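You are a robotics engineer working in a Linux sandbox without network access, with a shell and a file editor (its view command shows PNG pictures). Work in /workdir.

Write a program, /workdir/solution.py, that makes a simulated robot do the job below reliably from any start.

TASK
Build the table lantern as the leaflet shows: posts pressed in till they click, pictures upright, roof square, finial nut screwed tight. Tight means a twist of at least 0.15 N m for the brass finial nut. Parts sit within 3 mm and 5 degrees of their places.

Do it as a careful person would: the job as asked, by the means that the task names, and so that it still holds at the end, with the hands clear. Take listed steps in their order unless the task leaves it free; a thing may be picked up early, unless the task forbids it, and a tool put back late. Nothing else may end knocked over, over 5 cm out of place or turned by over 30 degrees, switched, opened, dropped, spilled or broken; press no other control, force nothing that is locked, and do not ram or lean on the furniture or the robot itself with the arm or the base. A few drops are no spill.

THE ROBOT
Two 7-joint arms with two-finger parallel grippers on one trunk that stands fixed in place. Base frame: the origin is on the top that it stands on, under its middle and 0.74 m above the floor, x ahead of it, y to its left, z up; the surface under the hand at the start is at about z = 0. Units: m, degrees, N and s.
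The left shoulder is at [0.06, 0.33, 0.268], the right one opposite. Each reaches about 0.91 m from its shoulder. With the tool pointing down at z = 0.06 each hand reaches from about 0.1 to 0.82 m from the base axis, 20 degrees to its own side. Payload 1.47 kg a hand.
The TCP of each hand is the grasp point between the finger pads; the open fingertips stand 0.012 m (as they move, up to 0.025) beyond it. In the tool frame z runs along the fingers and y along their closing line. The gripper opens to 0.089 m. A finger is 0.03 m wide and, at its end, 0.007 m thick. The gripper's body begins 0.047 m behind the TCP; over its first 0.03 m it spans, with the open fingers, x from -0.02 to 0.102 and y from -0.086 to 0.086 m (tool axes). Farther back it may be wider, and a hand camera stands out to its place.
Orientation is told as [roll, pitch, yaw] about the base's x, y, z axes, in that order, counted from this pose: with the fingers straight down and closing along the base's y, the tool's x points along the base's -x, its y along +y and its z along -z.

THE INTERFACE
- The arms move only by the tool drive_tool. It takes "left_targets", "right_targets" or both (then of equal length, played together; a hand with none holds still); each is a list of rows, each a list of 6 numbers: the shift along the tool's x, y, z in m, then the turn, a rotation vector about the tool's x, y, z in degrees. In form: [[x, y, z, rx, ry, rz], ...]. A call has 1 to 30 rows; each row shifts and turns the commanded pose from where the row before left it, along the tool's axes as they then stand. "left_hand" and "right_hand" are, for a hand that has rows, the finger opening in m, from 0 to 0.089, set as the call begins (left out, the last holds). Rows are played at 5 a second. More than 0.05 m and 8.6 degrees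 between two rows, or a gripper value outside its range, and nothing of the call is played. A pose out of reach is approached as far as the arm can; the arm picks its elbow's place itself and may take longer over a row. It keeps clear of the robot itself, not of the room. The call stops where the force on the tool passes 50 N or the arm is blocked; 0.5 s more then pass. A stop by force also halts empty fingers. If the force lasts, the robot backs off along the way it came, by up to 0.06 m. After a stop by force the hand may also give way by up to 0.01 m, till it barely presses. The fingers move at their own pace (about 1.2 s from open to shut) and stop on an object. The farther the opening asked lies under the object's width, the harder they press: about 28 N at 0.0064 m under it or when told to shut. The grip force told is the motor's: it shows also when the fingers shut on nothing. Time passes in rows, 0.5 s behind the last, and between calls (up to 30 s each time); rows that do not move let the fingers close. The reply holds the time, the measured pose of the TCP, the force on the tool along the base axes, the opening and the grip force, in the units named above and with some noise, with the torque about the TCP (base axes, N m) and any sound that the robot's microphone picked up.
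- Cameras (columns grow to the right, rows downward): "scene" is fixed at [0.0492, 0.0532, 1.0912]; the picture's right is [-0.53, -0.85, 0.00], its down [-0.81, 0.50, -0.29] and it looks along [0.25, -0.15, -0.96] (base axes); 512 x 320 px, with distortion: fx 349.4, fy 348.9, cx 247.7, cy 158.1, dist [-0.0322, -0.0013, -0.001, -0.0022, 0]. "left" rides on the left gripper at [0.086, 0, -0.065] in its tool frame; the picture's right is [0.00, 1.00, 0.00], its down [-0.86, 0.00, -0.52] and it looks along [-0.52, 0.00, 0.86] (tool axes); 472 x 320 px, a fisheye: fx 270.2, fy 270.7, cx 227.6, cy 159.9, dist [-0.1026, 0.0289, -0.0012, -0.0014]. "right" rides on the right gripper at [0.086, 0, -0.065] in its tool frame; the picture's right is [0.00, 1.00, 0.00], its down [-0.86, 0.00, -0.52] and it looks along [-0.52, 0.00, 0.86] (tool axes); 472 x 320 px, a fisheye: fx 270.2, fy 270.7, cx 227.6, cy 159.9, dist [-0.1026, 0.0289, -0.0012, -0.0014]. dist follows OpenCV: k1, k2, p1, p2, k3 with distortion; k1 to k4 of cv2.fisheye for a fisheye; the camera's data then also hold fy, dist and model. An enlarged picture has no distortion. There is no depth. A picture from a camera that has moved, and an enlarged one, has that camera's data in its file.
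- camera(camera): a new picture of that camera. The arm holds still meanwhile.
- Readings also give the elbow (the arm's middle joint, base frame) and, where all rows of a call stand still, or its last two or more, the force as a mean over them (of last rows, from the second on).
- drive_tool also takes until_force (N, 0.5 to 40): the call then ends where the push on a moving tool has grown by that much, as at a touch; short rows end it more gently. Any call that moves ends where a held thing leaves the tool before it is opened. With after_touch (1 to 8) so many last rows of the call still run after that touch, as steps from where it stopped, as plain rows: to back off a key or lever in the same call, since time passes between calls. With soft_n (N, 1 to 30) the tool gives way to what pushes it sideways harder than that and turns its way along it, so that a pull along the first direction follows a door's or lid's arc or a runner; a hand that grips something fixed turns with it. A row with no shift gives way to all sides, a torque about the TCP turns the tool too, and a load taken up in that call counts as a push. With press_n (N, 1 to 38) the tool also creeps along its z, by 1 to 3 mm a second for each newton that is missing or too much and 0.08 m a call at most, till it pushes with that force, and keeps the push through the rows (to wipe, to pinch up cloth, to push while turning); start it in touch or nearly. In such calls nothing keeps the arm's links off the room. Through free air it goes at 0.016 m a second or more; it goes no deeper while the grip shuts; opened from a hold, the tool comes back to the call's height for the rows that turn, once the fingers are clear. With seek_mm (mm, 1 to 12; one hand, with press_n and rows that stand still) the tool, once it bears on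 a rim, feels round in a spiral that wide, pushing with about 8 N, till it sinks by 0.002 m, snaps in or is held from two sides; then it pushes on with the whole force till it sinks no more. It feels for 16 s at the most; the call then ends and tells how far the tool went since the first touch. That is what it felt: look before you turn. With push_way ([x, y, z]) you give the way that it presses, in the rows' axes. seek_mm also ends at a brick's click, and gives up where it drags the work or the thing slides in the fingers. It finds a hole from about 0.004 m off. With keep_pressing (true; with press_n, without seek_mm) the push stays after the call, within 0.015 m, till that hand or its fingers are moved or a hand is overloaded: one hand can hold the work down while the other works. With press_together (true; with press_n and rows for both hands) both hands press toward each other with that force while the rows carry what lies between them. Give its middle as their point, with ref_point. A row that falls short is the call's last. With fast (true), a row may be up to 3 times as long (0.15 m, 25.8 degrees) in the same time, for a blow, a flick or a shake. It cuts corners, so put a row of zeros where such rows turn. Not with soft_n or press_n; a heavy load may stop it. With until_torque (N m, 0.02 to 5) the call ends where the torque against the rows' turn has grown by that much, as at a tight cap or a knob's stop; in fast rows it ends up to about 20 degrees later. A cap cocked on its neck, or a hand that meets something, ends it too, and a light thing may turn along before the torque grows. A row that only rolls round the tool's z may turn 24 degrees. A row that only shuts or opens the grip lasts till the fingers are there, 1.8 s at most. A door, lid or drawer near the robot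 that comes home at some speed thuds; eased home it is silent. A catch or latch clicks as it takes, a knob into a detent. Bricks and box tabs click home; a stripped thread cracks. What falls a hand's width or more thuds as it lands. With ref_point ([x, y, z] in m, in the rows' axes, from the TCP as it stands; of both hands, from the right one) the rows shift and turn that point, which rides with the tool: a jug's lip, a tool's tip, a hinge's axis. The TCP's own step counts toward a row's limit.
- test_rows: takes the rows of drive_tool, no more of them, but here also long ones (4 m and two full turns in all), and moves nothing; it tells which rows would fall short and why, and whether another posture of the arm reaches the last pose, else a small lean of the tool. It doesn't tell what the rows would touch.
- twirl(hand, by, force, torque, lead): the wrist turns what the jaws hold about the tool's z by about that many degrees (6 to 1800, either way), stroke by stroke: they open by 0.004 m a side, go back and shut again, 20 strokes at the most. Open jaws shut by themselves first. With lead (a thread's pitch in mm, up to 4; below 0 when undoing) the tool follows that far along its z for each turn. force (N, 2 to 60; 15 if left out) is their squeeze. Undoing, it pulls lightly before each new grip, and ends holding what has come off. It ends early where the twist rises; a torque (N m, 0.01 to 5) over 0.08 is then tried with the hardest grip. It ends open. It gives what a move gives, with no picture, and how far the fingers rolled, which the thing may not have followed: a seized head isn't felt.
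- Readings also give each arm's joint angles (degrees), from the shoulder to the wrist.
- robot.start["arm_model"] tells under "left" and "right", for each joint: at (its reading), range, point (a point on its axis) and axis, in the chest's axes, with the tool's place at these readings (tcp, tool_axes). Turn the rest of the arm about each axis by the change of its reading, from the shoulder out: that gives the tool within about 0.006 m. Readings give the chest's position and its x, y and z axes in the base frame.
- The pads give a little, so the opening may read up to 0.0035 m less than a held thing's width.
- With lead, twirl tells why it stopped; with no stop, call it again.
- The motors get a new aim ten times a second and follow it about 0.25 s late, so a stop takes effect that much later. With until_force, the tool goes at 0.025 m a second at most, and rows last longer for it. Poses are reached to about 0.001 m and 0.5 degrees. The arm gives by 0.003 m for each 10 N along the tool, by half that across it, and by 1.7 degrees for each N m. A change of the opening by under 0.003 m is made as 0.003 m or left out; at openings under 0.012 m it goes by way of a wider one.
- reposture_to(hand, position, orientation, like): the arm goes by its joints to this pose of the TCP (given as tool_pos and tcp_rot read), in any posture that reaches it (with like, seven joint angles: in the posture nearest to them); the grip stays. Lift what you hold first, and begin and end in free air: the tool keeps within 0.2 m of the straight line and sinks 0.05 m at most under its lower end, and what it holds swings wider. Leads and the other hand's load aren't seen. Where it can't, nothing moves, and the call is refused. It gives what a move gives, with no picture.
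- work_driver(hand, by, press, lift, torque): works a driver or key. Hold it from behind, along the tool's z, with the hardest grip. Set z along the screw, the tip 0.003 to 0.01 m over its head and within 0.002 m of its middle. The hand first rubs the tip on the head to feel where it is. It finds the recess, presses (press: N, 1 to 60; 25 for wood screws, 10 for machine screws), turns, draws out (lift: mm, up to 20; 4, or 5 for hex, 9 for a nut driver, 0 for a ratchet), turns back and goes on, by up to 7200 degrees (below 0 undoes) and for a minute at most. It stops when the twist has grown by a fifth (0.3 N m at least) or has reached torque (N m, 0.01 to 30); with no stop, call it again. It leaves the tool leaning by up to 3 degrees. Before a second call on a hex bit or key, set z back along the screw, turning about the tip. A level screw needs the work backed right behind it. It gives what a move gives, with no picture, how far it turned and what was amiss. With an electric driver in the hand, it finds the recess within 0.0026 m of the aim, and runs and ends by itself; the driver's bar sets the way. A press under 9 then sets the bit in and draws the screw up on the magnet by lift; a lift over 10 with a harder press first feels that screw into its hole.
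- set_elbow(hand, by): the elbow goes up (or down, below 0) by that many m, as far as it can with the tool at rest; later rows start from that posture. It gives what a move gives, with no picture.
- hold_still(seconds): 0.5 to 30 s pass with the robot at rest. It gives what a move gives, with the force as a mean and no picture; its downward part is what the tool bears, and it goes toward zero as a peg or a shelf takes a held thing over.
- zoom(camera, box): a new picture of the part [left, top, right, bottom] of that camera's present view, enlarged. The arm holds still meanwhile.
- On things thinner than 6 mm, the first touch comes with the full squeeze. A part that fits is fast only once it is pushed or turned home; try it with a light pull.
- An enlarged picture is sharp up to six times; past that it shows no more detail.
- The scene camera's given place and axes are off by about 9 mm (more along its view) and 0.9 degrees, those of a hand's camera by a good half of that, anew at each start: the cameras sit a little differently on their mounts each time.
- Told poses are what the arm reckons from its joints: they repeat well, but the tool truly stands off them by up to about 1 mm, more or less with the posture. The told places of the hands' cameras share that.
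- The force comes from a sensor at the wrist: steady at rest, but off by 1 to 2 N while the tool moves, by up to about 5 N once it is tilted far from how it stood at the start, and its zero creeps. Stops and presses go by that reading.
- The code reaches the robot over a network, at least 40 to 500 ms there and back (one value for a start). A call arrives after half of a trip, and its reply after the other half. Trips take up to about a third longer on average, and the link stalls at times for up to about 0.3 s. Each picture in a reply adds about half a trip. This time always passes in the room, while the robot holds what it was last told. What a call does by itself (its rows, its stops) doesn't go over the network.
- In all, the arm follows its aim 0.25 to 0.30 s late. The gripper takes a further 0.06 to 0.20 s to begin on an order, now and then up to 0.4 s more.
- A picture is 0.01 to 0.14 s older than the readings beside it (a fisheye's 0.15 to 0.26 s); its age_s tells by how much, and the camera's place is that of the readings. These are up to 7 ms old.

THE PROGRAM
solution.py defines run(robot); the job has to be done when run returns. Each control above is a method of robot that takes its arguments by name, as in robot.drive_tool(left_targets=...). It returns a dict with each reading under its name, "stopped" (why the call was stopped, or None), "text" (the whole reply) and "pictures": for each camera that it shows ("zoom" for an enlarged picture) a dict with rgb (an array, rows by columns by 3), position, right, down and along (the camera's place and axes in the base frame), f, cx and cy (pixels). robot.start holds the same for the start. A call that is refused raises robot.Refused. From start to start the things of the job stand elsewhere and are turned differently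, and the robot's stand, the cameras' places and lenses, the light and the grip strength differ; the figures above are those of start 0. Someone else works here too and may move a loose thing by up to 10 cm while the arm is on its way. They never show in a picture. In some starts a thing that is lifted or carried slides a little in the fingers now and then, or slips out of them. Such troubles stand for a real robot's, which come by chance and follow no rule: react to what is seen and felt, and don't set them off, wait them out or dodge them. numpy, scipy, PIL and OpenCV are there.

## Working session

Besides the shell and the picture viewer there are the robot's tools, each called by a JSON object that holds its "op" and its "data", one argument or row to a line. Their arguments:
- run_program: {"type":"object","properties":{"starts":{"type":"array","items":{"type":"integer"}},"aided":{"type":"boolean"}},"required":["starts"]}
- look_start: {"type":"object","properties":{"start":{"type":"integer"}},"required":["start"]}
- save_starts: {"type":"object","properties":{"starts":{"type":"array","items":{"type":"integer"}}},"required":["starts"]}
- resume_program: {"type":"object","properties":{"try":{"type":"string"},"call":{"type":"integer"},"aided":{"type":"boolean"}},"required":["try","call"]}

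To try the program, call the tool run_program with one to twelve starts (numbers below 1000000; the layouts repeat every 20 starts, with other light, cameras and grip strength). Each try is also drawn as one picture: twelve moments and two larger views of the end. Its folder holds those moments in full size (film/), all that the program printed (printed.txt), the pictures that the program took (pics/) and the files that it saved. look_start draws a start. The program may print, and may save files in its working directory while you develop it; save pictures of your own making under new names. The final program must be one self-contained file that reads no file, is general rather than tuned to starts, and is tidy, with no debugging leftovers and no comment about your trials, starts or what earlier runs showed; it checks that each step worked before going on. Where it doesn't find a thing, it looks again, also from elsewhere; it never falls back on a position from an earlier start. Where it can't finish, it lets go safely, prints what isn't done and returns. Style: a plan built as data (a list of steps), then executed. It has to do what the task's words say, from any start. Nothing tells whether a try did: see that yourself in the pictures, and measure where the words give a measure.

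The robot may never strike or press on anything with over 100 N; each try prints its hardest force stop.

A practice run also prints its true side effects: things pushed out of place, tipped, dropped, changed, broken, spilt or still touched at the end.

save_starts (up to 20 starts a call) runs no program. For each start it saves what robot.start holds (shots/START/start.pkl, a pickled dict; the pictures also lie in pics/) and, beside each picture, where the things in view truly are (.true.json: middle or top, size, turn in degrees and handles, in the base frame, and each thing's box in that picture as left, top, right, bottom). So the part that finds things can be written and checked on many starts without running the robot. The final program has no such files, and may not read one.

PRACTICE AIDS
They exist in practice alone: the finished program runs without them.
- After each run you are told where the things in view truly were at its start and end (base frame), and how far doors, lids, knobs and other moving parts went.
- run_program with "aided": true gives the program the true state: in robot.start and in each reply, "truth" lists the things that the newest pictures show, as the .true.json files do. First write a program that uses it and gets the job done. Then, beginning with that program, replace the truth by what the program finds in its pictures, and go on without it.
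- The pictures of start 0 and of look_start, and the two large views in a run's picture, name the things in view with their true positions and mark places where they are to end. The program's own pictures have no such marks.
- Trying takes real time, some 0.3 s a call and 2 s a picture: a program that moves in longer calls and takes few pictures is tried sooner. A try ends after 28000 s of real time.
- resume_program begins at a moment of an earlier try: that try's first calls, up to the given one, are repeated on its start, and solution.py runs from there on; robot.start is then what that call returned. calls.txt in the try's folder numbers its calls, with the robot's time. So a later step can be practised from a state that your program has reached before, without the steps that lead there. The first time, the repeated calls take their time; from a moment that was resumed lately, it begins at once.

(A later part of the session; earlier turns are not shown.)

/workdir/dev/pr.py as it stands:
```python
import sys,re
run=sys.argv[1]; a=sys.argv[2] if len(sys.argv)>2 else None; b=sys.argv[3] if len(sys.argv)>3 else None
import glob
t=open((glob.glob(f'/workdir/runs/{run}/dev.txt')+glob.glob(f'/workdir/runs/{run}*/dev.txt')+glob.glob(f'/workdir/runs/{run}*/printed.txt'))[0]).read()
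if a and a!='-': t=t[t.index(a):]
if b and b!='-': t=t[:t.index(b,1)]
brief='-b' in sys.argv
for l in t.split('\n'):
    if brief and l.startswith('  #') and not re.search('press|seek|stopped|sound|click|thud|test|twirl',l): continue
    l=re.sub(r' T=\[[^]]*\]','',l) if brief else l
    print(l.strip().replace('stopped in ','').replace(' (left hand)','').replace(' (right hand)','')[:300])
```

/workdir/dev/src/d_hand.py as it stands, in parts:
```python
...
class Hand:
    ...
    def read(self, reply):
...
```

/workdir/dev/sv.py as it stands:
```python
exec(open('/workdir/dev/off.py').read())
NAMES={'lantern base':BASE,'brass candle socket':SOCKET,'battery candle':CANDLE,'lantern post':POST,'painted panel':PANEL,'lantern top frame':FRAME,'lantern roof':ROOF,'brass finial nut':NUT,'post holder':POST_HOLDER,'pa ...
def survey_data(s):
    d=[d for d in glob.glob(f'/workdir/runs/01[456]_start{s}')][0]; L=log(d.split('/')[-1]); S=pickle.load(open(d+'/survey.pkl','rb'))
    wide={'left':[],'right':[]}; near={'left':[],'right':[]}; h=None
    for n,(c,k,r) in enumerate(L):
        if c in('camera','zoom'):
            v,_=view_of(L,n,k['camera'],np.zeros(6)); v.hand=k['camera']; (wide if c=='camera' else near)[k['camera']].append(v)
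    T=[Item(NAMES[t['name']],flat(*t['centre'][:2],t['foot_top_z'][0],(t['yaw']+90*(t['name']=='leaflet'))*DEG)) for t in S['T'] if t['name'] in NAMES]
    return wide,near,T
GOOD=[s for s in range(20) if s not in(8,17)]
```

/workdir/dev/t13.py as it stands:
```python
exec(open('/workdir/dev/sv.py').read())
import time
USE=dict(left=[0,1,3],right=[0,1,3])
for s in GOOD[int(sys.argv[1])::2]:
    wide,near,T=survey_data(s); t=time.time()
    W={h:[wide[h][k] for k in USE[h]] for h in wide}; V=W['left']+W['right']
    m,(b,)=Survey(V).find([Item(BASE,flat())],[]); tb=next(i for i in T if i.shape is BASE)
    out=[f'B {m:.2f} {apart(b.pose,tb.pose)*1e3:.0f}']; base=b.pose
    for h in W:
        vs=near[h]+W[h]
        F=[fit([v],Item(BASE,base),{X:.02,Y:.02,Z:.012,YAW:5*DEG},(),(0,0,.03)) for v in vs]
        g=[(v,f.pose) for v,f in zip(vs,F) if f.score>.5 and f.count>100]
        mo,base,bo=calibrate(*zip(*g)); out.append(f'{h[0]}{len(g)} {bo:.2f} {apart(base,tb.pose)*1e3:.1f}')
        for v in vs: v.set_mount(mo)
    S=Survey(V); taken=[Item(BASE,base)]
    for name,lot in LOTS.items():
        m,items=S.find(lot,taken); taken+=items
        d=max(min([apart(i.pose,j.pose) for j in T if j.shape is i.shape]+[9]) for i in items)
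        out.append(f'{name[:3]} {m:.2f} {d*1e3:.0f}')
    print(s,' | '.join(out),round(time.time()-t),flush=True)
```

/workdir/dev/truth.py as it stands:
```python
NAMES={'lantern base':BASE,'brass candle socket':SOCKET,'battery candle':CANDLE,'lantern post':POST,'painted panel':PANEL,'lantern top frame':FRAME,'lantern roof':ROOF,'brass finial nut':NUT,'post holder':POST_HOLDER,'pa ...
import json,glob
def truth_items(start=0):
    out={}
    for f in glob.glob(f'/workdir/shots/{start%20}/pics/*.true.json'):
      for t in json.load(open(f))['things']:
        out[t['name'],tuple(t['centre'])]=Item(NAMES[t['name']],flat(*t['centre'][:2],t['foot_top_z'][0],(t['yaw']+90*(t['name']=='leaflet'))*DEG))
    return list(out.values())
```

{"op": "run_program", "data": {
  "starts": [22,27,37,23,20,29,30,31,32,33,35,36],
  "aided": true
}}

```text
start 22: the program ran to its end; ended at 1094 s after 382 calls; force stops 0; side effects: none; picture: runs/022_start22/film.png
truly, at the start (base frame, m): lantern base middle [0.343, -0.06, 0.015], turned -86.0 degrees; painted panel middle [0.227, -0.251, 0.076], turned -96.0 degrees; painted panel middle [0.271, -0.256, 0.076], turned -96.0 degrees; painted panel middle [0.319, -0.261, 0.076], turned -96.0 degrees; painted panel middle [0.367, -0.266, 0.076], turned -96.0 degrees; brass candle socket middle [0.127, 0.18, 0.017], turned -43.0 degrees; battery candle middle [0.442, -0.193, 0.04], turned -90.0 degrees; lantern top frame middle [0.249, -0.447, 0.036], turned 160.0 degrees; lantern roof middle [0.565, -0.435, 0.022], turned -126.0 degrees; lantern post middle [0.423, 0.258, 0.092], turned -61.0 degrees; lantern post middle [0.447, 0.214, 0.092], turned -61.0 degrees; lantern post middle [0.472, 0.171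, 0.092], turned -61.0 degrees; lantern post middle [0.497, 0.127, 0.092], turned -61.0 degrees; brass finial nut middle [0.428, 0.378, 0.015], turned -27.0 degrees; post holder middle [0.46, 0.192, 0.011], turned -61.0 degrees; panel holder middle [0.297, -0.258, 0.015], turned -96.0 degrees
truly, at the end (base frame, m): lantern base middle [0.343, -0.06, 0.015], turned -86.0 degrees; painted panel middle [0.34, -0.009, 0.1], turned -176.0 degrees; painted panel middle [0.294, -0.063, 0.1], turned -86.0 degrees; painted panel middle [0.347, -0.109, 0.1], turned -176.0 degrees; lantern top frame middle [0.343, -0.06, 0.206], turned -86.0 degrees; lantern roof middle [0.343, -0.06, 0.208], turned -86.0 degrees; lantern post middle [0.289, -0.013, 0.1], turned 95.0 degrees; lantern post middle [0.389, -0.006, 0.1], turned 4.0 degrees; lantern post middle [0.396, -0.106, 0.1], turned -86.0 degrees; lantern post middle [0.296, -0.113, 0.1], turned -86.0 degrees; brass finial nut middle [0.343, -0.06, 0.245], turned -119.0 degrees
roof: the right hand did not get where it was sent
roof: the right hand did not get where it was sent
The lantern is built.
cpu 132

start 27: the program ran to its end; ended at 903 s after 332 calls; force stops 0; side effects: none; picture: runs/022_start27/film.png
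truly, at the start (base frame, m): lantern base middle [0.19, -0.06, 0.015], turned 54.0 degrees; painted panel middle [0.203, -0.312, 0.076], turned -91.0 degrees; painted panel middle [0.247, -0.313, 0.076], turned -91.0 degrees; painted panel middle [0.295, -0.314, 0.076], turned -91.0 degrees; painted panel middle [0.343, -0.315, 0.076], turned -91.0 degrees; brass candle socket middle [0.136, 0.238, 0.017], turned 9.0 degrees; battery candle middle [0.257, 0.179, 0.04], turned 30.0 degrees; lantern top frame middle [0.206, -0.513, 0.036], turned 28.0 degrees; lantern roof middle [0.419, -0.506, 0.022], turned 34.0 degrees; lantern post middle [0.36, 0.24, 0.092], turned -101.0 degrees; lantern post middle [0.351, 0.191, 0.092], turned -101.0 degrees; lantern post middle [0.341, 0.142, 0.092], turned -101.0 degrees; lantern post middle [0.332, 0.093, 0.092], turned -101.0 degrees; brass finial nut middle [0.425, -0.006, 0.015], turned -96.0 degrees; post holder middle [0.346, 0.167, 0.011], turned -101.0 degrees; leaflet middle [0.653, -0.089, 0.133], turned -89.0 degrees
truly, at the end (base frame, m): lantern base middle [0.19, -0.06, 0.015], turned 53.0 degrees; painted panel middle [0.16, -0.099, 0.1], turned -37.0 degrees; painted panel middle [0.23, -0.09, 0.1], turned -127.0 degrees; painted panel middle [0.219, -0.02, 0.1], turned -37.0 degrees; lantern top frame middle [0.19, -0.06, 0.206], turned 144.0 degrees; lantern roof middle [0.189, -0.061, 0.208], turned 143.0 degrees; lantern post middle [0.2, -0.13, 0.1], turned 143.0 degrees; lantern post middle [0.26, -0.05, 0.1], turned -36.0 degrees; lantern post middle [0.179, 0.01, 0.1], turned -127.0 degrees; lantern post middle [0.12, -0.07, 0.1], turned -126.0 degrees; brass finial nut middle [0.19, -0.06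, 0.245], turned -54.0 degrees
finial nut: the nut is not where it was
The lantern is built.
cpu 113

start 37: the program ran to its end; ended at 794 s after 308 calls; force stops 0; side effects: none; picture: runs/022_start37/film.png
truly, at the start (base frame, m): lantern base middle [0.241, -0.244, 0.015], turned 180.0 degrees; painted panel middle [0.28, -0.39, 0.076], turned -90.0 degrees; painted panel middle [0.324, -0.39, 0.076], turned -90.0 degrees; painted panel middle [0.372, -0.39, 0.076], turned -90.0 degrees; painted panel middle [0.42, -0.39, 0.076], turned -90.0 degrees; brass candle socket middle [0.292, -0.079, 0.017], turned 23.0 degrees; battery candle middle [0.262, 0.013, 0.04], turned -139.0 degrees; lantern top frame middle [0.123, -0.484, 0.036], turned -62.0 degrees; lantern roof middle [0.431, -0.633, 0.022], turned 143.0 degrees; lantern post middle [0.454, 0.077, 0.092], turned -84.0 degrees; lantern post middle [0.46, 0.027, 0.092], turned -84.0 degrees; lantern post middle [0.465, -0.023, 0.092], turned -84.0 degrees; lantern post middle [0.471, -0.073, 0.092], turned -84.0 degrees; brass finial nut middle [0.406, -0.174, 0.015], turned 116.0 degrees; post holder middle [0.462, 0.002, 0.011], turned -84.0 degrees; panel holder middle [0.35, -0.39, 0.015], turned -90.0 degrees
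truly, at the end (base frame, m): lantern base middle [0.241, -0.244, 0.015], turned 180.0 degrees; painted panel middle [0.292, -0.245, 0.1], turned -90.0 degrees; painted panel middle [0.242, -0.195, 0.1], turned 0.0 degrees; painted panel middle [0.192, -0.244, 0.1], turned 90.0 degrees; painted panel middle [0.242, -0.295, 0.1], turned 180.0 degrees; brass candle socket middle [0.242, -0.245, 0.031], turned -52.0 degrees; battery candle middle [0.243, -0.244, 0.059], turned -170.0 degrees; lantern top frame middle [0.241, -0.245, 0.206], turned -90.0 degrees; lantern roof middle [0.241, -0.245, 0.208], turned -180.0 degrees; lantern post middle [0.191, -0.294, 0.1], turned 90.0 degrees; lantern post middle [0.192, -0.194, 0.1], turned -90.0 degrees; lantern post middle [0.292, -0.195, 0.1], turned -90.0 degrees; lantern post middle [0.291, -0.295, 0.1], turned -91.0 degrees; brass finial nut middle [0.241, -0.245, 0.245], turned 119.0 degrees; red tape gun middle [0.284, 0.784, 0.029], turned 10.0 degrees; panel holder middle [0.35, -0.39, 0.015], turned -90.0 degrees
The lantern is built.
cpu 107

start 23: the simulator could not run this start; take another

start 20: the program ran to its end; ended at 835 s after 387 calls; force stops 0; side effects: none; picture: runs/022_start20/film.png
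truly, at the start (base frame, m): lantern base middle [0.31, -0.115, 0.015], turned -53.0 degrees; painted panel middle [0.257, -0.303, 0.076], turned -92.0 degrees; painted panel middle [0.3, -0.304, 0.076], turned -92.0 degrees; painted panel middle [0.348, -0.306, 0.076], turned -92.0 degrees; painted panel middle [0.396, -0.307, 0.076], turned -92.0 degrees; brass candle socket middle [0.498, -0.037, 0.017], turned 4.0 degrees; battery candle middle [0.488, 0.114, 0.04], turned -23.0 degrees; lantern top frame middle [0.192, -0.49, 0.036], turned -171.0 degrees; lantern roof middle [0.457, -0.538, 0.022], turned -109.0 degrees; lantern post middle [0.37, 0.244, 0.092], turned -79.0 degrees; lantern post middle [0.38, 0.195, 0.092], turned -79.0 degrees; lantern post middle [0.389, 0.146, 0.092], turned -79.0 degrees; lantern post middle [0.399, 0.097, 0.092], turned -79.0 degrees; brass finial nut middle [0.212, 0.21, 0.015], turned -138.0 degrees; post holder middle [0.384, 0.171, 0.011], turned -79.0 degrees; panel holder middle [0.326, -0.305, 0.015], turned -92.0 degrees
truly, at the end (base frame, m): lantern base middle [0.31, -0.115, 0.015], turned -52.0 degrees; painted panel middle [0.272, -0.146, 0.1], turned -52.0 degrees; painted panel middle [0.281, -0.075, 0.1], turned -142.0 degrees; painted panel middle [0.342, -0.155, 0.1], turned -142.0 degrees; painted panel middle [0.35, -0.084, 0.1], turned -52.0 degrees; battery candle middle [0.312, -0.114, 0.059], turned -15.0 degrees; lantern top frame middle [0.31, -0.115, 0.206], turned -53.0 degrees; lantern roof middle [0.31, -0.115, 0.208], turned -53.0 degrees; lantern post middle [0.32, -0.045, 0.1], turned -142.0 degrees; lantern post middle [0.24, -0.106, 0.1], turned -142.0 degrees; lantern post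 middle [0.381, -0.124, 0.1], turned -142.0 degrees; lantern post middle [0.301, -0.185, 0.1], turned -142.0 degrees; brass finial nut middle [0.31, -0.115, 0.251], turned -159.0 degrees
finial nut: the lantern is not where it was
finial nut: the lantern's base was not found
finial nut: the lantern's base was not found
finial nut: the lantern's base was not found
finial nut: the lantern's base was not found
finial nut: the lantern's base was not found
Stopped, as the lantern's base was not found. Not done: finial nut.
cpu 123

start 29: the simulator could not run this start; take another

start 30: the program ran to its end; ended at 780 s after 295 calls; force stops 0; side effects: none; picture: runs/022_start30/film.png
truly, at the start (base frame, m): lantern base middle [0.301, -0.116, 0.015], turned -89.0 degrees; painted panel middle [0.208, -0.272, 0.076], turned -91.0 degrees; painted panel middle [0.252, -0.273, 0.076], turned -91.0 degrees; painted panel middle [0.3, -0.274, 0.076], turned -91.0 degrees; painted panel middle [0.348, -0.274, 0.076], turned -91.0 degrees; brass candle socket middle [0.467, -0.221, 0.017], turned -175.0 degrees; battery candle middle [0.452, -0.122, 0.04], turned 9.0 degrees; lantern top frame middle [0.157, -0.522, 0.036], turned 76.0 degrees; lantern roof middle [0.455, -0.562, 0.022], turned 116.0 degrees; lantern post middle [0.43, 0.095, 0.092], turned -90.0 degrees; lantern post middle [0.43, 0.045, 0.092], turned -90.0 degrees; lantern post middle [0.43, -0.005, 0.092], turned -90.0 degrees; lantern post middle [0.43, -0.055, 0.092], turned -90.0 degrees; brass finial nut middle [0.288, 0.022, 0.015], turned 47.0 degrees; post holder middle [0.43, 0.02, 0.011], turned -90.0 degrees; leaflet middle [0.654, -0.2, 0.133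], turned -90.0 degrees
truly, at the end (base frame, m): lantern base middle [0.302, -0.116, 0.015], turned -89.0 degrees; painted panel middle [0.252, -0.117, 0.1], turned -89.0 degrees; painted panel middle [0.303, -0.166, 0.1], turned 2.0 degrees; painted panel middle [0.352, -0.115, 0.1], turned -88.0 degrees; painted panel middle [0.301, -0.067, 0.1], turned 2.0 degrees; brass candle socket middle [0.303, -0.117, 0.031], turned -147.0 degrees; battery candle middle [0.303, -0.117, 0.059], turned 25.0 degrees; lantern top frame middle [0.302, -0.116, 0.206], turned -178.0 degrees; lantern roof middle [0.302, -0.116, 0.208], turned -178.0 degrees; lantern post middle [0.253, -0.167, 0.1], turned 1.0 degrees; lantern post middle [0.25, -0.068, 0.1], turned -88.0 degrees; lantern post middle [0.35, -0.065, 0.1], turned -89.0 degrees; lantern post middle [0.353, -0.165, 0.1], turned -88.0 degrees; brass finial nut middle [0.302, -0.116, 0.245], turned 15.0 degrees; red tape gun middle [0.284, 0.784, 0.029], turned 10.0 degrees
The lantern is built.
cpu 102

start 31: the program ran to its end; ended at 815 s after 303 calls; force stops 0; side effects: none; picture: runs/022_start31/film.png
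truly, at the start (base frame, m): lantern base middle [0.386, -0.054, 0.015], turned -122.0 degrees; painted panel middle [0.298, -0.233, 0.076], turned -118.0 degrees; painted panel middle [0.337, -0.254, 0.076], turned -118.0 degrees; painted panel middle [0.379, -0.277, 0.076], turned -118.0 degrees; painted panel middle [0.421, -0.3, 0.076], turned -118.0 degrees; brass candle socket middle [0.289, 0.191, 0.017], turned -25.0 degrees; battery candle middle [0.238, 0.104, 0.04], turned -165.0 degrees; lantern top frame middle [0.16, -0.469, 0.036], turned 92.0 degrees; lantern roof middle [0.653, -0.41, 0.022], turned -107.0 degrees; lantern post middle [0.4, 0.263, 0.092], turned -83.0 degrees; lantern post middle [0.406, 0.214, 0.092], turned -83.0 degrees; lantern post middle [0.412, 0.164, 0.092], turned -83.0 degrees; lantern post middle [0.418, 0.115, 0.092], turned -83.0 degrees; brass finial nut middle [0.167, 0.151, 0.015], turned 1.0 degrees; post holder middle [0.409, 0.189, 0.011], turned -83.0 degrees; panel holder middle [0.36, -0.266, 0.015], turned -118.0 degrees
truly, at the end (base frame, m): lantern base middle [0.387, -0.054, 0.015], turned -122.0 degrees; painted panel middle [0.414, -0.01, 0.1], turned -32.0 degrees; painted panel middle [0.346, -0.027, 0.1], turned -122.0 degrees; painted panel middle [0.361, -0.096, 0.1], turned -32.0 degrees; painted panel middle [0.43, -0.08, 0.1], turned -122.0 degrees; brass candle socket middle [0.387, -0.053, 0.031], turned -132.0 degrees; battery candle middle [0.388, -0.052, 0.059], turned 163.0 degrees; lantern top frame middle [0.387, -0.053, 0.206], turned -121.0 degrees; lantern roof middle [0.387, -0.053, 0.208], turned -29.0 degrees; lantern post middle [0.371, 0.015, 0.1], turned -31.0 degrees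; lantern post middle [0.456, -0.038, 0.1], turned -32.0 degrees; lantern post middle [0.403, -0.122, 0.1], turned -122.0 degrees; lantern post middle [0.318, -0.069, 0.1], turned -122.0 degrees; brass finial nut middle [0.387, -0.053, 0.245], turned -17.0 degrees
The lantern is built.
cpu 102

start 32: the simulator could not run this start; take another

start 33: the simulator could not run this start; take another

start 35: the simulator could not run this start; take another

start 36: the simulator could not run this start; take another
```

```bash
cd /workdir; python3 dev/pr.py 022_start20 'STEP finial' - | sed -e 's/ T=\[[^]]*\]//' | cut -c1-230 | head -42; cat /tmp/o2.txt
```

```text
STEP finial nut
#278 610s drive r2 right_hand=0.05 p=[310.3,-114.4,310.5] r=[0.0,0.1,-141.7] F=[0.6,0.4,-0.3] o=50.3 g=0.1 J=[6,-33,26,130,14,81,-12]
chose right [208.9 209.7 31.0 | [ 0. 15.] yaw -105.0] lean -15 polar [  0.56 179.57] room 81.7 cost 45.1
#280 615s drive r19 right_hand=0.05 p=[204.6,188.7,105.2] r=[0.0,14.8,-105.2] F=[0.7,0.3,0.0] o=50.3 g=0.0 J=[29,21,46,125,-30,28,21]
fit 281 NUT [210.9 210.0 0.0 | [0. 0.] yaw 0.0] d=[2.  0.3 0. ] [0. 0. 0.] score 0.85 n 54
#282 617s drive r3  p=[208.7,199.7,66.4] r=[0.0,14.8,-105.3] F=[0.7,0.2,0.1] o=50.3 g=0.1 J=[35,27,39,122,-37,25,26]
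#283 620s drive r2 until_force=6 p=[211.5,208.1,31.1] r=[0.0,14.8,-105.2] F=[0.6,0.3,0.0] o=50.3 g=0.1 J=[40,33,33,119,-42,22,30]
#284 621s drive r2 right_hand=0.0 p=[211.3,208.0,31.2] r=[0.0,14.8,-105.2] F=[0.3,0.5,0.3] o=26.0 g=27.9 J=[40,33,33,119,-42,22,30]
#285 623s drive r4  p=[210.7,208.2,61.0] r=[0.1,14.8,-105.2] F=[0.6,0.5,-0.9] o=26.0 g=28.0 J=[37,29,37,120,-38,26,26]
#287 630s drive r23  p=[308.9,-117.0,307.9] r=[0.0,-0.1,-126.7] F=[0.7,0.5,-0.9] o=26.0 g=27.5 J=[8,-34,25,131,14,80,-27]
fit 288 NUT [304.4 -122.0 276.9 | [  0.  -15.1] yaw -126.7] d=[ 0.2 -0.6  7.5] [ 0. -0. -0.] score 0.89 n 46
in hand moved [-0.3 -0.3  0.4] [ 0.  0. -0.]
fit 289 BASE+SOCK+CAND+POST+PANE+FRAM+ROOF [310.1 -114.8 -0.0 | [0. 0.] yaw -142.1] d=[-0.   0.4 -0. ] [ 0.   0.  -0.2] score 0.85 n 108
#290 633s drive r6  p=[310.2,-116.6,302.9] r=[0.0,15.1,-127.0] F=[0.4,0.6,-0.7] o=26.0 g=27.5 J=[10,-46,20,144,23,68,-33]
#291 635s drive r3  p=[309.7,-116.7,279.0] r=[0.0,15.1,-127.0] F=[0.7,0.6,-0.8] o=26.0 g=27.9 J=[11,-46,21,148,24,64,-34]
#292 636s drive r10 until_force=4 p=[309.8,-116.5,267.2] r=[0.0,15.1,-127.0] F=[0.2,0.2,0.3] o=26.0 g=28.1 J=[11,-45,22,149,24,62,-34] row 5: FORCE
touch [0.5 0.1 5.5 | [ 0.1 -0. ] yaw 0.1]
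#293 638s drive r2 right_hand=0.05 p=[309.8,-116.5,267.2] r=[0.0,15.1,-127.0] F=[0.5,0.5,0.1] o=50.0 g=0.1 J=[11,-45,22,149,24,62,-34]
#294 640s drive r6  p=[309.5,-117.1,349.7] r=[0.0,15.1,-127.0] F=[0.6,0.4,-0.1] o=50.0 g=0.1 J=[10,-45,18,136,21,74,-32]
chose right [310.6 -115.0 266.5 | [ 0.1 15.1] yaw -82.0] lean -15 polar [  0.33 122.63] room 0.8 cost 45.5
#296 645s drive r10 right_hand=0.05 p=[313.4,-135.4,341.1] r=[0.1,15.1,-82.0] F=[0.6,0.4,-0.2] o=50.0 g=0.0 J=[22,-37,3,133,17,79,-75]
fit 297 NUT [310.7 -115.8 235.5 | [ 0.1 -0. ] yaw -22.0] d=[ 0.4 -0.8  0. ] [-0. -0. -0.] score 0.91 n 55
#298 647s drive r2  p=[312.2,-126.1,302.8] r=[0.1,15.1,-82.0] F=[0.7,0.3,0.2] o=50.0 g=0.0 J=[22,-36,6,139,18,73,-76]
#299 649s drive r2 until_force=6 p=[310.6,-116.1,266.4] r=[0.2,15.1,-82.0] F=[0.6,0.2,-0.1] o=50.0 g=0.0 J=[23,-35,7,144,20,67,-76]
#300 651s drive r2 right_hand=0.0 p=[310.8,-116.3,266.2] r=[0.2,15.1,-82.0] F=[1.3,0.4,0.3] o=25.3 g=27.7 J=[23,-35,7,144,20,67,-76]
#301 653s drive r4  p=[310.6,-115.9,296.7] r=[0.1,15.1,-82.0] F=[0.8,0.1,-3.4] o=25.3 g=28.2 J=[23,-36,7,139,19,72,-75]
#303 657s drive r11  p=[310.9,-114.9,307.3] r=[-0.3,0.2,-37.4] F=[0.6,0.3,-3.3] o=25.3 g=27.9 J=[31,-29,7,131,4,78,-106]
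fit 304 NUT [316.1 -119.9 277.4 | [ -0.3 -14.8] yaw -37.4] d=[-0.3 -0.6  7.9] [ 0. -0. -0.] score 0.83 n 42
in hand moved [ 0.2 -0.3  0.1] [-0. -0.  0.]
fit 305 BASE+SOCK+CAND+POST+PANE+FRAM+ROOF [310.6 -109.0 -0.0 | [0. 0.] yaw -142.1] d=[-4.  -4.4 -0. ] [ 0.  0. -0.] score 0.22 n 108
finial nut: the lantern is not where it was
=== state r305 at call 305
#306 661s hold_ r0 seconds=1.5 p=[310.9,-114.8,307.2] r=[-0.3,0.2,-37.4] F=[0.7,0.5,-3.4] o=25.3 g=27.7 J=[31,-29,7,131,4,78,-106]
#307 665s drive r15  p=[271.5,-582.6,380.3] r=[0.1,0.0,-127.8] F=[1.0,0.2,-3.2] o=25.3 g=27.6 J=[-11,-33,-27,118,-14,92,-87]
#309 671s drive l24 left_hand=0.089 p=[361.3,36.9,410.6] r=[-0.2,20.2,0.7] F=[0.6,-0.3,0.2] o=88.7 g=0.0 J=[-5,6,45,81,10,110,-137]
#312 675s drive l14 left_hand=0.089 p=[262.1,302.9,409.5] r=[-0.2,20.0,78.9] F=[0.8,-0.8,0.0] o=88.7 g=0.0 J=[-38,-47,10,124,25,114,-124]
#315 680s drive l15 left_hand=0.089 p=[296.8,-1.4,410.6] r=[0.2,19.9,164.3] F=[1.0,-0.6,-0.1] o=88.7 g=0.0 J=[-29,-59,48,113,42,90,2]
#318 684s drive l10 left_hand=0.089 p=[339.6,235.8,410.1] r=[0.1,19.9,155.7] F=[1.2,-0.8,-0.3] o=88.7 g=0.1 J=[-27,-56,20,131,29,87,-35]
find BASE+SOCK+CAND+POST+PANE+FRAM+ROOF 1 0.66 [311.5 -116.1 -0.0 | [0. 0.] yaw -142.6] moved 2
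finial nut: the lantern's base was not found
=== state r319 at call 319
#320 691s hold_ l0 seconds=1.5 p=[339.6,235.7,410.1] r=[0.1,19.9,155.7] F=[1.2,-0.7,0.0] o=88.7 g=0.1 J=[-27,-56,20,131,29,87,-35]
021_start0 frame 0 | 0 err [-0.2  0.9  1.5] s 0.95 n 635 383@0 382@0 381@0 380@0 379@0 376@1 319 100.3s
```

```bash
cd /workdir; python3 dev/pr.py 022_start22 'STEP roof' 'STEP fin' | sed -e 's/ T=\[[^]]*\]//' | cut -c1-330 | head -24;  python3 dev/pr.py 022_start27 'STEP fin' - -b | grep -v "^find" | cut -c1-200 | head -10
```

```text
STEP roof
chose right [564.6 -432.6 54.0 | [0. 0.] yaw -125.7] lean 0 polar [  0.51 114.24] room 1233.4 cost 26.6
#266 666s drive r21 right_hand=0.055 p=[564.5,-433.5,119.2] r=[0.0,0.0,-125.5] F=[-0.4,-0.1,0.0] o=54.8 g=0.1 J=[-11,16,-1,116,0,48,-66]
fit 267 ROOF [563.9 -433.7 0.0 | [0. 0.] yaw -35.8] d=[ 0.1 -1.3  0. ] [ 0.   0.  -0.1] score 0.90 n 101
#268 668s drive r3  p=[564.5,-434.5,80.1] r=[0.0,0.0,-125.5] F=[0.0,-0.1,0.1] o=54.8 g=0.0 J=[-11,20,-1,117,0,43,-66]
#269 670s drive r2 until_force=6 p=[563.4,-434.2,53.6] r=[-0.1,0.0,-126.0] F=[0.0,0.1,0.1] o=54.8 g=0.1 J=[-11,23,-1,118,1,39,-66]
#270 672s drive r2 right_hand=0.0 p=[563.8,-434.2,53.9] r=[0.0,0.0,-126.0] F=[-0.3,0.2,0.3] o=30.0 g=28.2 J=[-11,23,-1,118,1,39,-66]
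#271 674s drive r4  p=[563.9,-434.1,84.7] r=[0.0,0.0,-126.0] F=[-0.4,0.3,-0.9] o=30.0 g=27.6 J=[-11,19,-1,117,0,44,-66]
#273 677s drive r23  p=[564.0,-433.4,293.5] r=[0.2,0.0,-126.1] F=[-0.5,0.0,1.1] o=0.0 g=14.0 J=[-11,7,-1,98,0,75,-66] heard: thud / row 8: the held thing left the tool; the commanded pose is now the measured one
roof: the right hand did not get where it was sent
=== state r273 at call 273
#274 680s hold_ r0 seconds=1.5 p=[564.0,-433.1,293.9] r=[0.0,0.0,-126.0] F=[-0.3,0.2,0.0] o=0.0 g=20.8 J=[-11,7,-1,98,0,75,-66]
#275 684s drive r12  p=[271.3,-583.4,380.0] r=[0.1,0.0,-164.5] F=[-0.1,-0.1,0.1] o=0.0 g=20.5 J=[-28,-29,-16,118,-8,90,-57]
#277 690s drive r24 right_hand=0.089 p=[371.5,-155.0,411.0] r=[0.1,20.1,-14.7] F=[0.0,0.0,0.1] o=88.8 g=0.0 J=[21,-8,0,94,12,110,-142]
#280 696s drive r16 right_hand=0.089 p=[269.1,-429.9,409.8] r=[0.2,20.0,-108.3] F=[-0.2,0.0,0.0] o=88.8 g=0.1 J=[-16,-43,-17,123,8,102,-98]
#283 700s drive r13 right_hand=0.089 p=[314.7,-215.5,410.2] r=[-0.1,20.1,-179.1] F=[0.0,-0.1,0.3] o=88.8 g=0.1 J=[-36,-68,27,130,32,93,-14]
#286 705s drive r12 right_hand=0.089 p=[415.9,-474.8,410.1] r=[-0.1,20.2,-168.4] F=[-0.1,0.1,-0.1] o=88.8 g=0.0 J=[-46,-30,12,120,21,77,-50]
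#288 708s drive r6  p=[272.0,-583.0,380.2] r=[-0.1,0.3,163.6] F=[-0.2,0.0,0.1] o=88.8 g=0.0 J=[-60,-28,7,118,3,90,-37]
#290 714s drive l21 left_hand=0.089 p=[363.8,35.9,408.4] r=[0.1,20.3,0.9] F=[-0.2,0.1,0.2] o=88.4 g=0.1 J=[37,5,-1,80,13,111,-140]
#293 719s drive l14 left_hand=0.089 p=[264.2,303.9,408.8] r=[0.0,20.2,79.1] F=[-0.2,0.2,0.1] o=88.4 g=0.1 J=[11,-48,-14,126,10,104,-97]
#296 724s drive l15 left_hand=0.089 p=[297.2,-0.3,408.4] r=[-0.2,19.7,164.5] F=[-0.1,0.3,0.1] o=88.4 g=0.1 J=[-17,-49,47,115,31,82,11]
#299 729s drive l10 left_hand=0.089 p=[339.4,237.1,408.8] r=[0.0,19.9,155.7] F=[-0.1,0.2,0.0] o=88.4 g=0.0 J=[-12,-53,14,132,20,82,-26]
find BASE+SOCK+CAND+POST+PANE+FRAM 1 1.44 [343.2 -59.9 0.0 | [0. 0.] yaw 4.5] moved 1
find LEAFLET 1 1.67 [656.4 -46.0 0.0 | [0. 0.] yaw -0.3] moved 6
STEP finial nut
chose right [425.7 -7.0 28.0 | [0. 0.] yaw -105.0] lean 0 polar [  0.49 146.44] room 49.1 cost 25.3
fit 284 NUT [421.5 -17.6 0.0 | [0. 0.] yaw 0.0] d=[ -4.3 -10.6   0. ] [0. 0. 0.] score 0.00 n 60
finial nut: the nut is not where it was
=== state r284 at call 284
chose right [474.0 -52.7 28.0 | [0. 0.] yaw -120.0] lean 0 polar [  0.5  153.81] room 33.5 cost 30.4
fit 315 NUT [472.5 -51.6 0.0 | [0. 0.] yaw 0.0] d=[-1.5  1.1  0. ] [0. 0. 0.] score 0.96 n 52
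fit 322 NUT [188.1 -60.1 277.4 | [-0.1  0. ] yaw -81.6] d=[-0.2 -0.6  8.6] [-0. -0.  0.] score 0.87 n 46
in hand moved [ 0.2 -0.3 -0.6] [ 0. -0. -0.]
fit 323 BASE+SOCK+CAND+POST+PANE+FRAM+ROOF [188.1 -59.9 -0.0 | [0. 0.] yaw -126.3] d=[ 0.  -1.3 -0. ] [0.  0.  0.1] score 0.89 n 105
```

```bash
cd /workdir; cat dev/slides.py; python3 dev/slides.py '019_*' ; python3 dev/slides.py '020_*'; python3 dev/slides.py '022_*'; python3 dev/pr.py 022_start22 'STEP roof' 'STEP fin' | sed -e 's/ T=\[[^]]*\]//' | cut -c1-250 | sed -n 25,44p | grep -v "^find [LPF]"
```

```text
"""true slide of each part between grasp and in-hand look"""
exec(open('/workdir/dev/off.py').read())
import re; exec(open('/workdir/dev/truth.py').read())
TN={v:k for k,v in NAMES.items()}
for pat in sys.argv[1:]:
  for d in sorted(glob.glob(f'/workdir/runs/{pat}'),key=lambda f:(f.split('/')[-1][:3],int(f.split('start')[1]))):
    run=d.split('/')[-1]; L=log(run); t=open(d+'/dev.txt').read(); out=[]
    for blk in t.split('STEP ')[1:]:
        name=blk.split('\n')[0]; step=next(s for s in PLAN if s.name==name); lines=blk.split('\n')
        k=next((i for i,l in enumerate(lines) if 'in hand moved' in l),None)
        if 'left the tool' in blk: out.append(name[:3]+':OUT')
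        if k is None: continue
        n=int(lines[k-1].split()[1]); h=L[n][1]['camera']; view,hand=view_of(L,n,h,np.zeros(6))
        c=[x for x in L[n][2].get('truth',[]) if x['name']==TN[step.kind.shape] and np.hypot(*(x['centre'][:2]-hand.pose[:2,3]))<.03]
        if not c: out.append(name[:3]+':?'); continue
        c=max(c,key=lambda x:x['centre'][2])
        dz=(hand.pose[2,3]-step.kind.grip-(c['centre'][2]-c['size'][2]/2))*1e3
        out.append(f"{name[:3]}:{dz:.0f}"+(f"/t{c['tilt']}" if c['tilt']>1 else ''))
    print(run,' '.join(out))
019_start1 soc:0 can:0 pos:1 pos:2 pos:0 pos:1 pan:6 pan:-1 pan:0 pan:-1 top:5 roo:-1 fin:0
019_start5 soc:0 can:1 pos:-1 pos:0 pos:-0 pos:1 pan:-1 pan:-1 pan:-1 pan:0 top:3/t15 roo:-1 fin:-1
019_start8 soc:0 can:1 pos:-1 pos:-1 pos:0 pos:1 pan:0
019_start14 soc:-1 can:-1 pos:-1 pos:-0 pos:-0 pos:-1 pan:1 pan:0 pan:-0 pan:-1 top:2/t15 roo:0 fin:-1
019_start17 soc:1 can:-0 pos:0 pos:0 pos:-1
019_start19 soc:-0 can:1 pos:-0 pos:1 pos:-0 pos:0 pan:1 pan:0 pan:-1 pan:0 top:1 roo:-0 fin:-1
020_start0 soc:0 can:-1 pos:-1 pos:1 pos:0 pos:2 pan:-1 pan:-1 pan:4 pan:-1 top:-0 roo:2 fin:OUT
020_start2 
020_start3 soc:-0 can:0 pos:-0 pos:0 pos:13 pos:-0
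020_start4 soc:3 can:-0 pos:-1 pos:0 pos:0 pos:1 pan:0 pan:0 pan:0 pan:0 top:1 roo:-1 fin:-0
020_start6 soc:0 can:1 pos:-0 pos:0 pos:-0 pos:-0 pan:1 pan:-1 pan:-0 pan:-0 top:0 roo:-1 fin:1
020_start7 
020_start8 soc:-1 can:-0 pos:-0 pos:-0 pos:0 pos:-0 pan:-0 pan:1 pan:0 pan:0 top:4/t15 roo:0 fin:1
020_start17 soc:0 can:-1 pos:-0 pos:-0 pos:-0 pos:1 pan:0 pan:1 pan:-0 pan:-1 top:4/t15 roo:-0/t22
022_start20 soc:-0 can:0 pos:0 pos:2 pos:-0 pos:-1 pan:-0 pan:-0 pan:0 pan:0 top:0 roo:1 fin:3/t15
022_start22 soc:2/t15 can:1 pos:-0 pos:-2 pos:-1 pos:0 pan:-1 pan:0 pan:-0 pan:0 top:5 roo:OUT roo:3 fin:4
022_start23 
022_start27 soc:2/t25 can:1 pos:-1 pos:-0 pos:0 pos:0 pan:0 pan:0 pan:0 pan:-1 top:1 roo:0 fin:-0
022_start29 
022_start30 soc:-0 can:2/t15 pos:-0 pos:-0 pos:2 pos:0 pan:-0 pan:-0 pan:-0 pan:6 top:1 roo:0 fin:-1
022_start31 soc:0 can:0 pos:-0 pos:2 pos:2 pos:0 pan:1 pan:0 pan:3 pan:1 top:3/t15 roo:0 fin:1
022_start32 
022_start33 
022_start35 
022_start36 
022_start37 soc:-1 can:0 pos:-1 pos:-0 pos:0 pos:-0 pan:0 pan:0 pan:7 pan:-1 top:2/t15 roo:-0 fin:-0
find ROOF 1 1.71 [565.6 -432.4 0.0 | [0. 0.] yaw -35.0] moved 1
find NUT 1 1.82 [427.2 378.5 0.0 | [0. 0.] yaw 0.0] moved 1
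#301 748s drive l11  p=[272.6,582.8,380.6] r=[0.0,0.0,-136.1] F=[-0.2,0.2,0.1] o=88.4 g=0.0 J=[-46,-28,-3,118,-1,90,-5]
#302 750s drive r2 right_hand=0.055 p=[272.1,-582.9,380.1] r=[-0.1,0.3,163.7] F=[-0.3,0.0,0.0] o=54.8 g=0.0 J=[-59,-28,7,118,3,90,-37]
chose right [565.6 -432.4 54.0 | [0. 0.] yaw 145.0] lean 0 polar [  0.52 203.55] room 1245.0 cost 33.0
#304 756s drive r19 right_hand=0.055 p=[565.6,-432.4,118.9] r=[0.0,-0.1,144.9] F=[-0.2,0.0,-0.1] o=54.8 g=0.0 J=[-43,19,34,115,-14,50,33]
fit 305 ROOF [565.6 -433.6 0.0 | [0. 0.] yaw -35.2] d=[ 0.6 -1.   0. ] [ 0.   0.  -0.2] score 0.96 n 102
#306 758s drive r2  p=[565.7,-433.3,79.4] r=[0.0,-0.1,144.9] F=[-0.2,-0.1,-0.1] o=54.8 g=0.1 J=[-41,24,31,116,-17,45,35]
#307 760s drive r2 until_force=6 p=[565.8,-433.0,54.4] r=[0.0,-0.1,145.0] F=[-0.2,0.2,0.1] o=54.8 g=0.1 J=[-40,26,29,117,-19,42,37]
#308 762s drive r2 right_hand=0.0 p=[565.7,-433.0,54.6] r=[0.0,-0.1,145.0] F=[-1.0,-0.1,1.5] o=30.0 g=28.2 J=[-40,26,29,117,-19,42,37]
#309 764s drive r4  p=[565.7,-433.5,83.7] r=[0.0,-0.1,144.9] F=[-0.5,0.0,-1.3] o=30.0 g=28.1 J=[-41,23,31,116,-16,45,35]
#311 768s drive r28  p=[544.3,-334.4,328.2] r=[0.0,0.2,151.6] F=[-0.1,0.0,0.2] o=0.0 g=22.5 J=[-38,1,38,100,-1,80,28] heard: thud / row 12: the held thing left the tool; the commanded pose is now the measured one
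roof: the right hand did not get where it was sent
=== state r311 at call 311
#312 771s hold_ r0 seconds=1.5 p=[544.3,-334.5,328.2] r=[0.0,0.1,151.6] F=[-0.2,-0.1,0.1] o=0.0 g=22.3 J=[-38,1,38,99,-1,80,28]
#313 774s drive r13  p=[272.1,-583.0,380.1] r=[0.0,-0.2,110.0] F=[-0.1,-0.1,0.3] o=0.0 g=22.7 J=[-60,-28,7,118,3,90,16]
#315 782s drive r30 right_hand=0.089 p=[362.8,-241.6,408.4] r=[0.2,19.4,-31.9] F=[-0.2,0.0,0.1] o=88.8 g=0.0 J=[4,-17,2,104,13,108,-140]
#316 784s drive r4 right_hand=0.089 p=[358.1,-230.2,409.6] r=[-0.1,20.1,-24.7] F=[0.0,-0.1,-0.2] o=88.8 g=0.0 J=[6,-16,3,102,12,110,-145]
```

```bash
cd /workdir; for s in 23 29 32 33 35 36; do echo == $s; ls runs/022_start$s; tail -1 runs/022_start$s/dev.txt | cut -c1-200; done; ps aux --sort=-%cpu | head -5 | cut -c1-200; free -m; cat /tmp/o2.txt; df -h /workdir | tail -1
```

```text
== 23
dev.txt
fits
log.pkl
pics
printed.txt
solution.py
states
    find POST 5 1.32 [485.1 190.8 0.0 | [0. 0.] yaw 79.7] moved 521
== 29
dev.txt
fits
log.pkl
pics
printed.txt
solution.py
states
    find LEAFLET 1 1.70 [656.2 -98.0 0.0 | [0. 0.] yaw 0.3] moved 663
== 32
dev.txt
fits
log.pkl
pics
printed.txt
solution.py
states
    find PANEL 5 1.60 [318.2 -393.9 0.0 | [0. 0.] yaw -73.8] moved 506
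== 33
dev.txt
fits
log.pkl
pics
printed.txt
solution.py
states
    find PANEL 5 1.60 [282.7 -262.2 0.0 | [0. 0.] yaw 98.6] moved 386
== 35
dev.txt
fits
log.pkl
pics
printed.txt
solution.py
states
    find LEAFLET 1 1.62 [617.0 -115.4 0.0 | [0. 0.] yaw 5.2] moved 628
== 36
dev.txt
fits
log.pkl
pics
printed.txt
solution.py
states
    find PANEL 5 1.75 [402.8 -292.2 0.0 | [0. 0.] yaw -91.4] moved 498
USER       PID %CPU %MEM    VSZ   RSS TTY      STAT START   TIME COMMAND
root     18196  0.6  0.0      0     0 ?        I    10:57   0:08 [kdamond.0]
root         1  0.5  0.3  66628 13840 ?        S<Ll 06:00   1:51 /process_api --firecracker-init --addr 0.0.0.0:2024 --max-ws-buffer-size 32768 --block-local-connections --log-vsock-port 5002 --contro
root        52  0.2  0.0      0     0 ?        S    06:00   0:45 [kswapd0]
               total        used        free      shared  buff/cache   available
Mem:            3984         341        2682          13        1189        3643
Swap:              0           0           0
021_start0 frame 0 | 0 err [-0.2  0.9  1.5] s 0.95 n 635 383@0 382@0 381@0 380@0 379@0 376@1 319 100.3s
/dev/vda        252G  4.0G   78G   5% /
```

```bash
cd /workdir; dmesg 2>/dev/null | grep -i -c "out of memory"; dmesg 2>/dev/null | grep -i "killed process" | tail -3 | cut -c1-200
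sed -i 's/spans,(),(0,0,.03))/XX/; s/YAW:5\*DEG},(),(0,0,.03))/YAW:5*DEG},(),base@flat(z=.03))/' dev/t13.py; cat > /tmp/t.py <<'EOF'
import sys,resource; sys.argv=['x','0']
src=open('/workdir/dev/t13.py').read().replace("GOOD[int(sys.argv[1])::2]","[9]").replace("        out.append(f'{name[:3]} {m:.2f} {d*1e3:.0f}')","        out.append(f'{name[:3]} {m:.2f} {d*1e3:.0f} M{resource.getrusage(0).ru_maxrss//1000}')").replace("t=time.time()\n","t=time.time(); print(resource.getrusage(0).ru_maxrss//1000)\n")
import cProfile,pstats
p=cProfile.Profile(); p.enable(); exec(src); p.disable(); pstats.Stats(p).sort_stats('tottime').print_stats(8)
EOF
OMP_NUM_THREADS=1 python3 /tmp/t.py | cut -c1-220 | grep -v '^$'
```

```text
0
182
9 B 1.39 5 | l6 0.91 0.9 | r6 0.95 0.9 | lea 1.65 2 M650 | pan 1.44 3 M650 | pos 1.34 1 M650 | fra 1.82 1 M650 | roo 1.76 2 M650 | can 1.87 1 M650 | soc 1.56 2 M650 | nut 1.87 1 M650 26
         3477412 function calls (3462015 primitive calls) in 27.564 seconds
   Ordered by: internal time
   List reduced from 2356 to 8 due to restriction <8>
   ncalls  tottime  percall  cumtime  percall filename:lineno(function)
    15307    5.611    0.000    6.579    0.000 <string>:348(project)
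       36    3.872    0.108    6.221    0.173 <string>:579(candidates)
       82    2.310    0.028   13.823    0.169 <string>:420(grid_search)
   133860    2.164    0.000    2.164    0.000 {method 'reduce' of 'numpy.ufunc' objects}
    18484    1.924    0.000    2.974    0.000 <string>:175(hides)
    65173    1.771    0.000    1.790    0.000 <string>:46(carry)
     6966    0.811    0.000    0.811    0.000 {remap}
```

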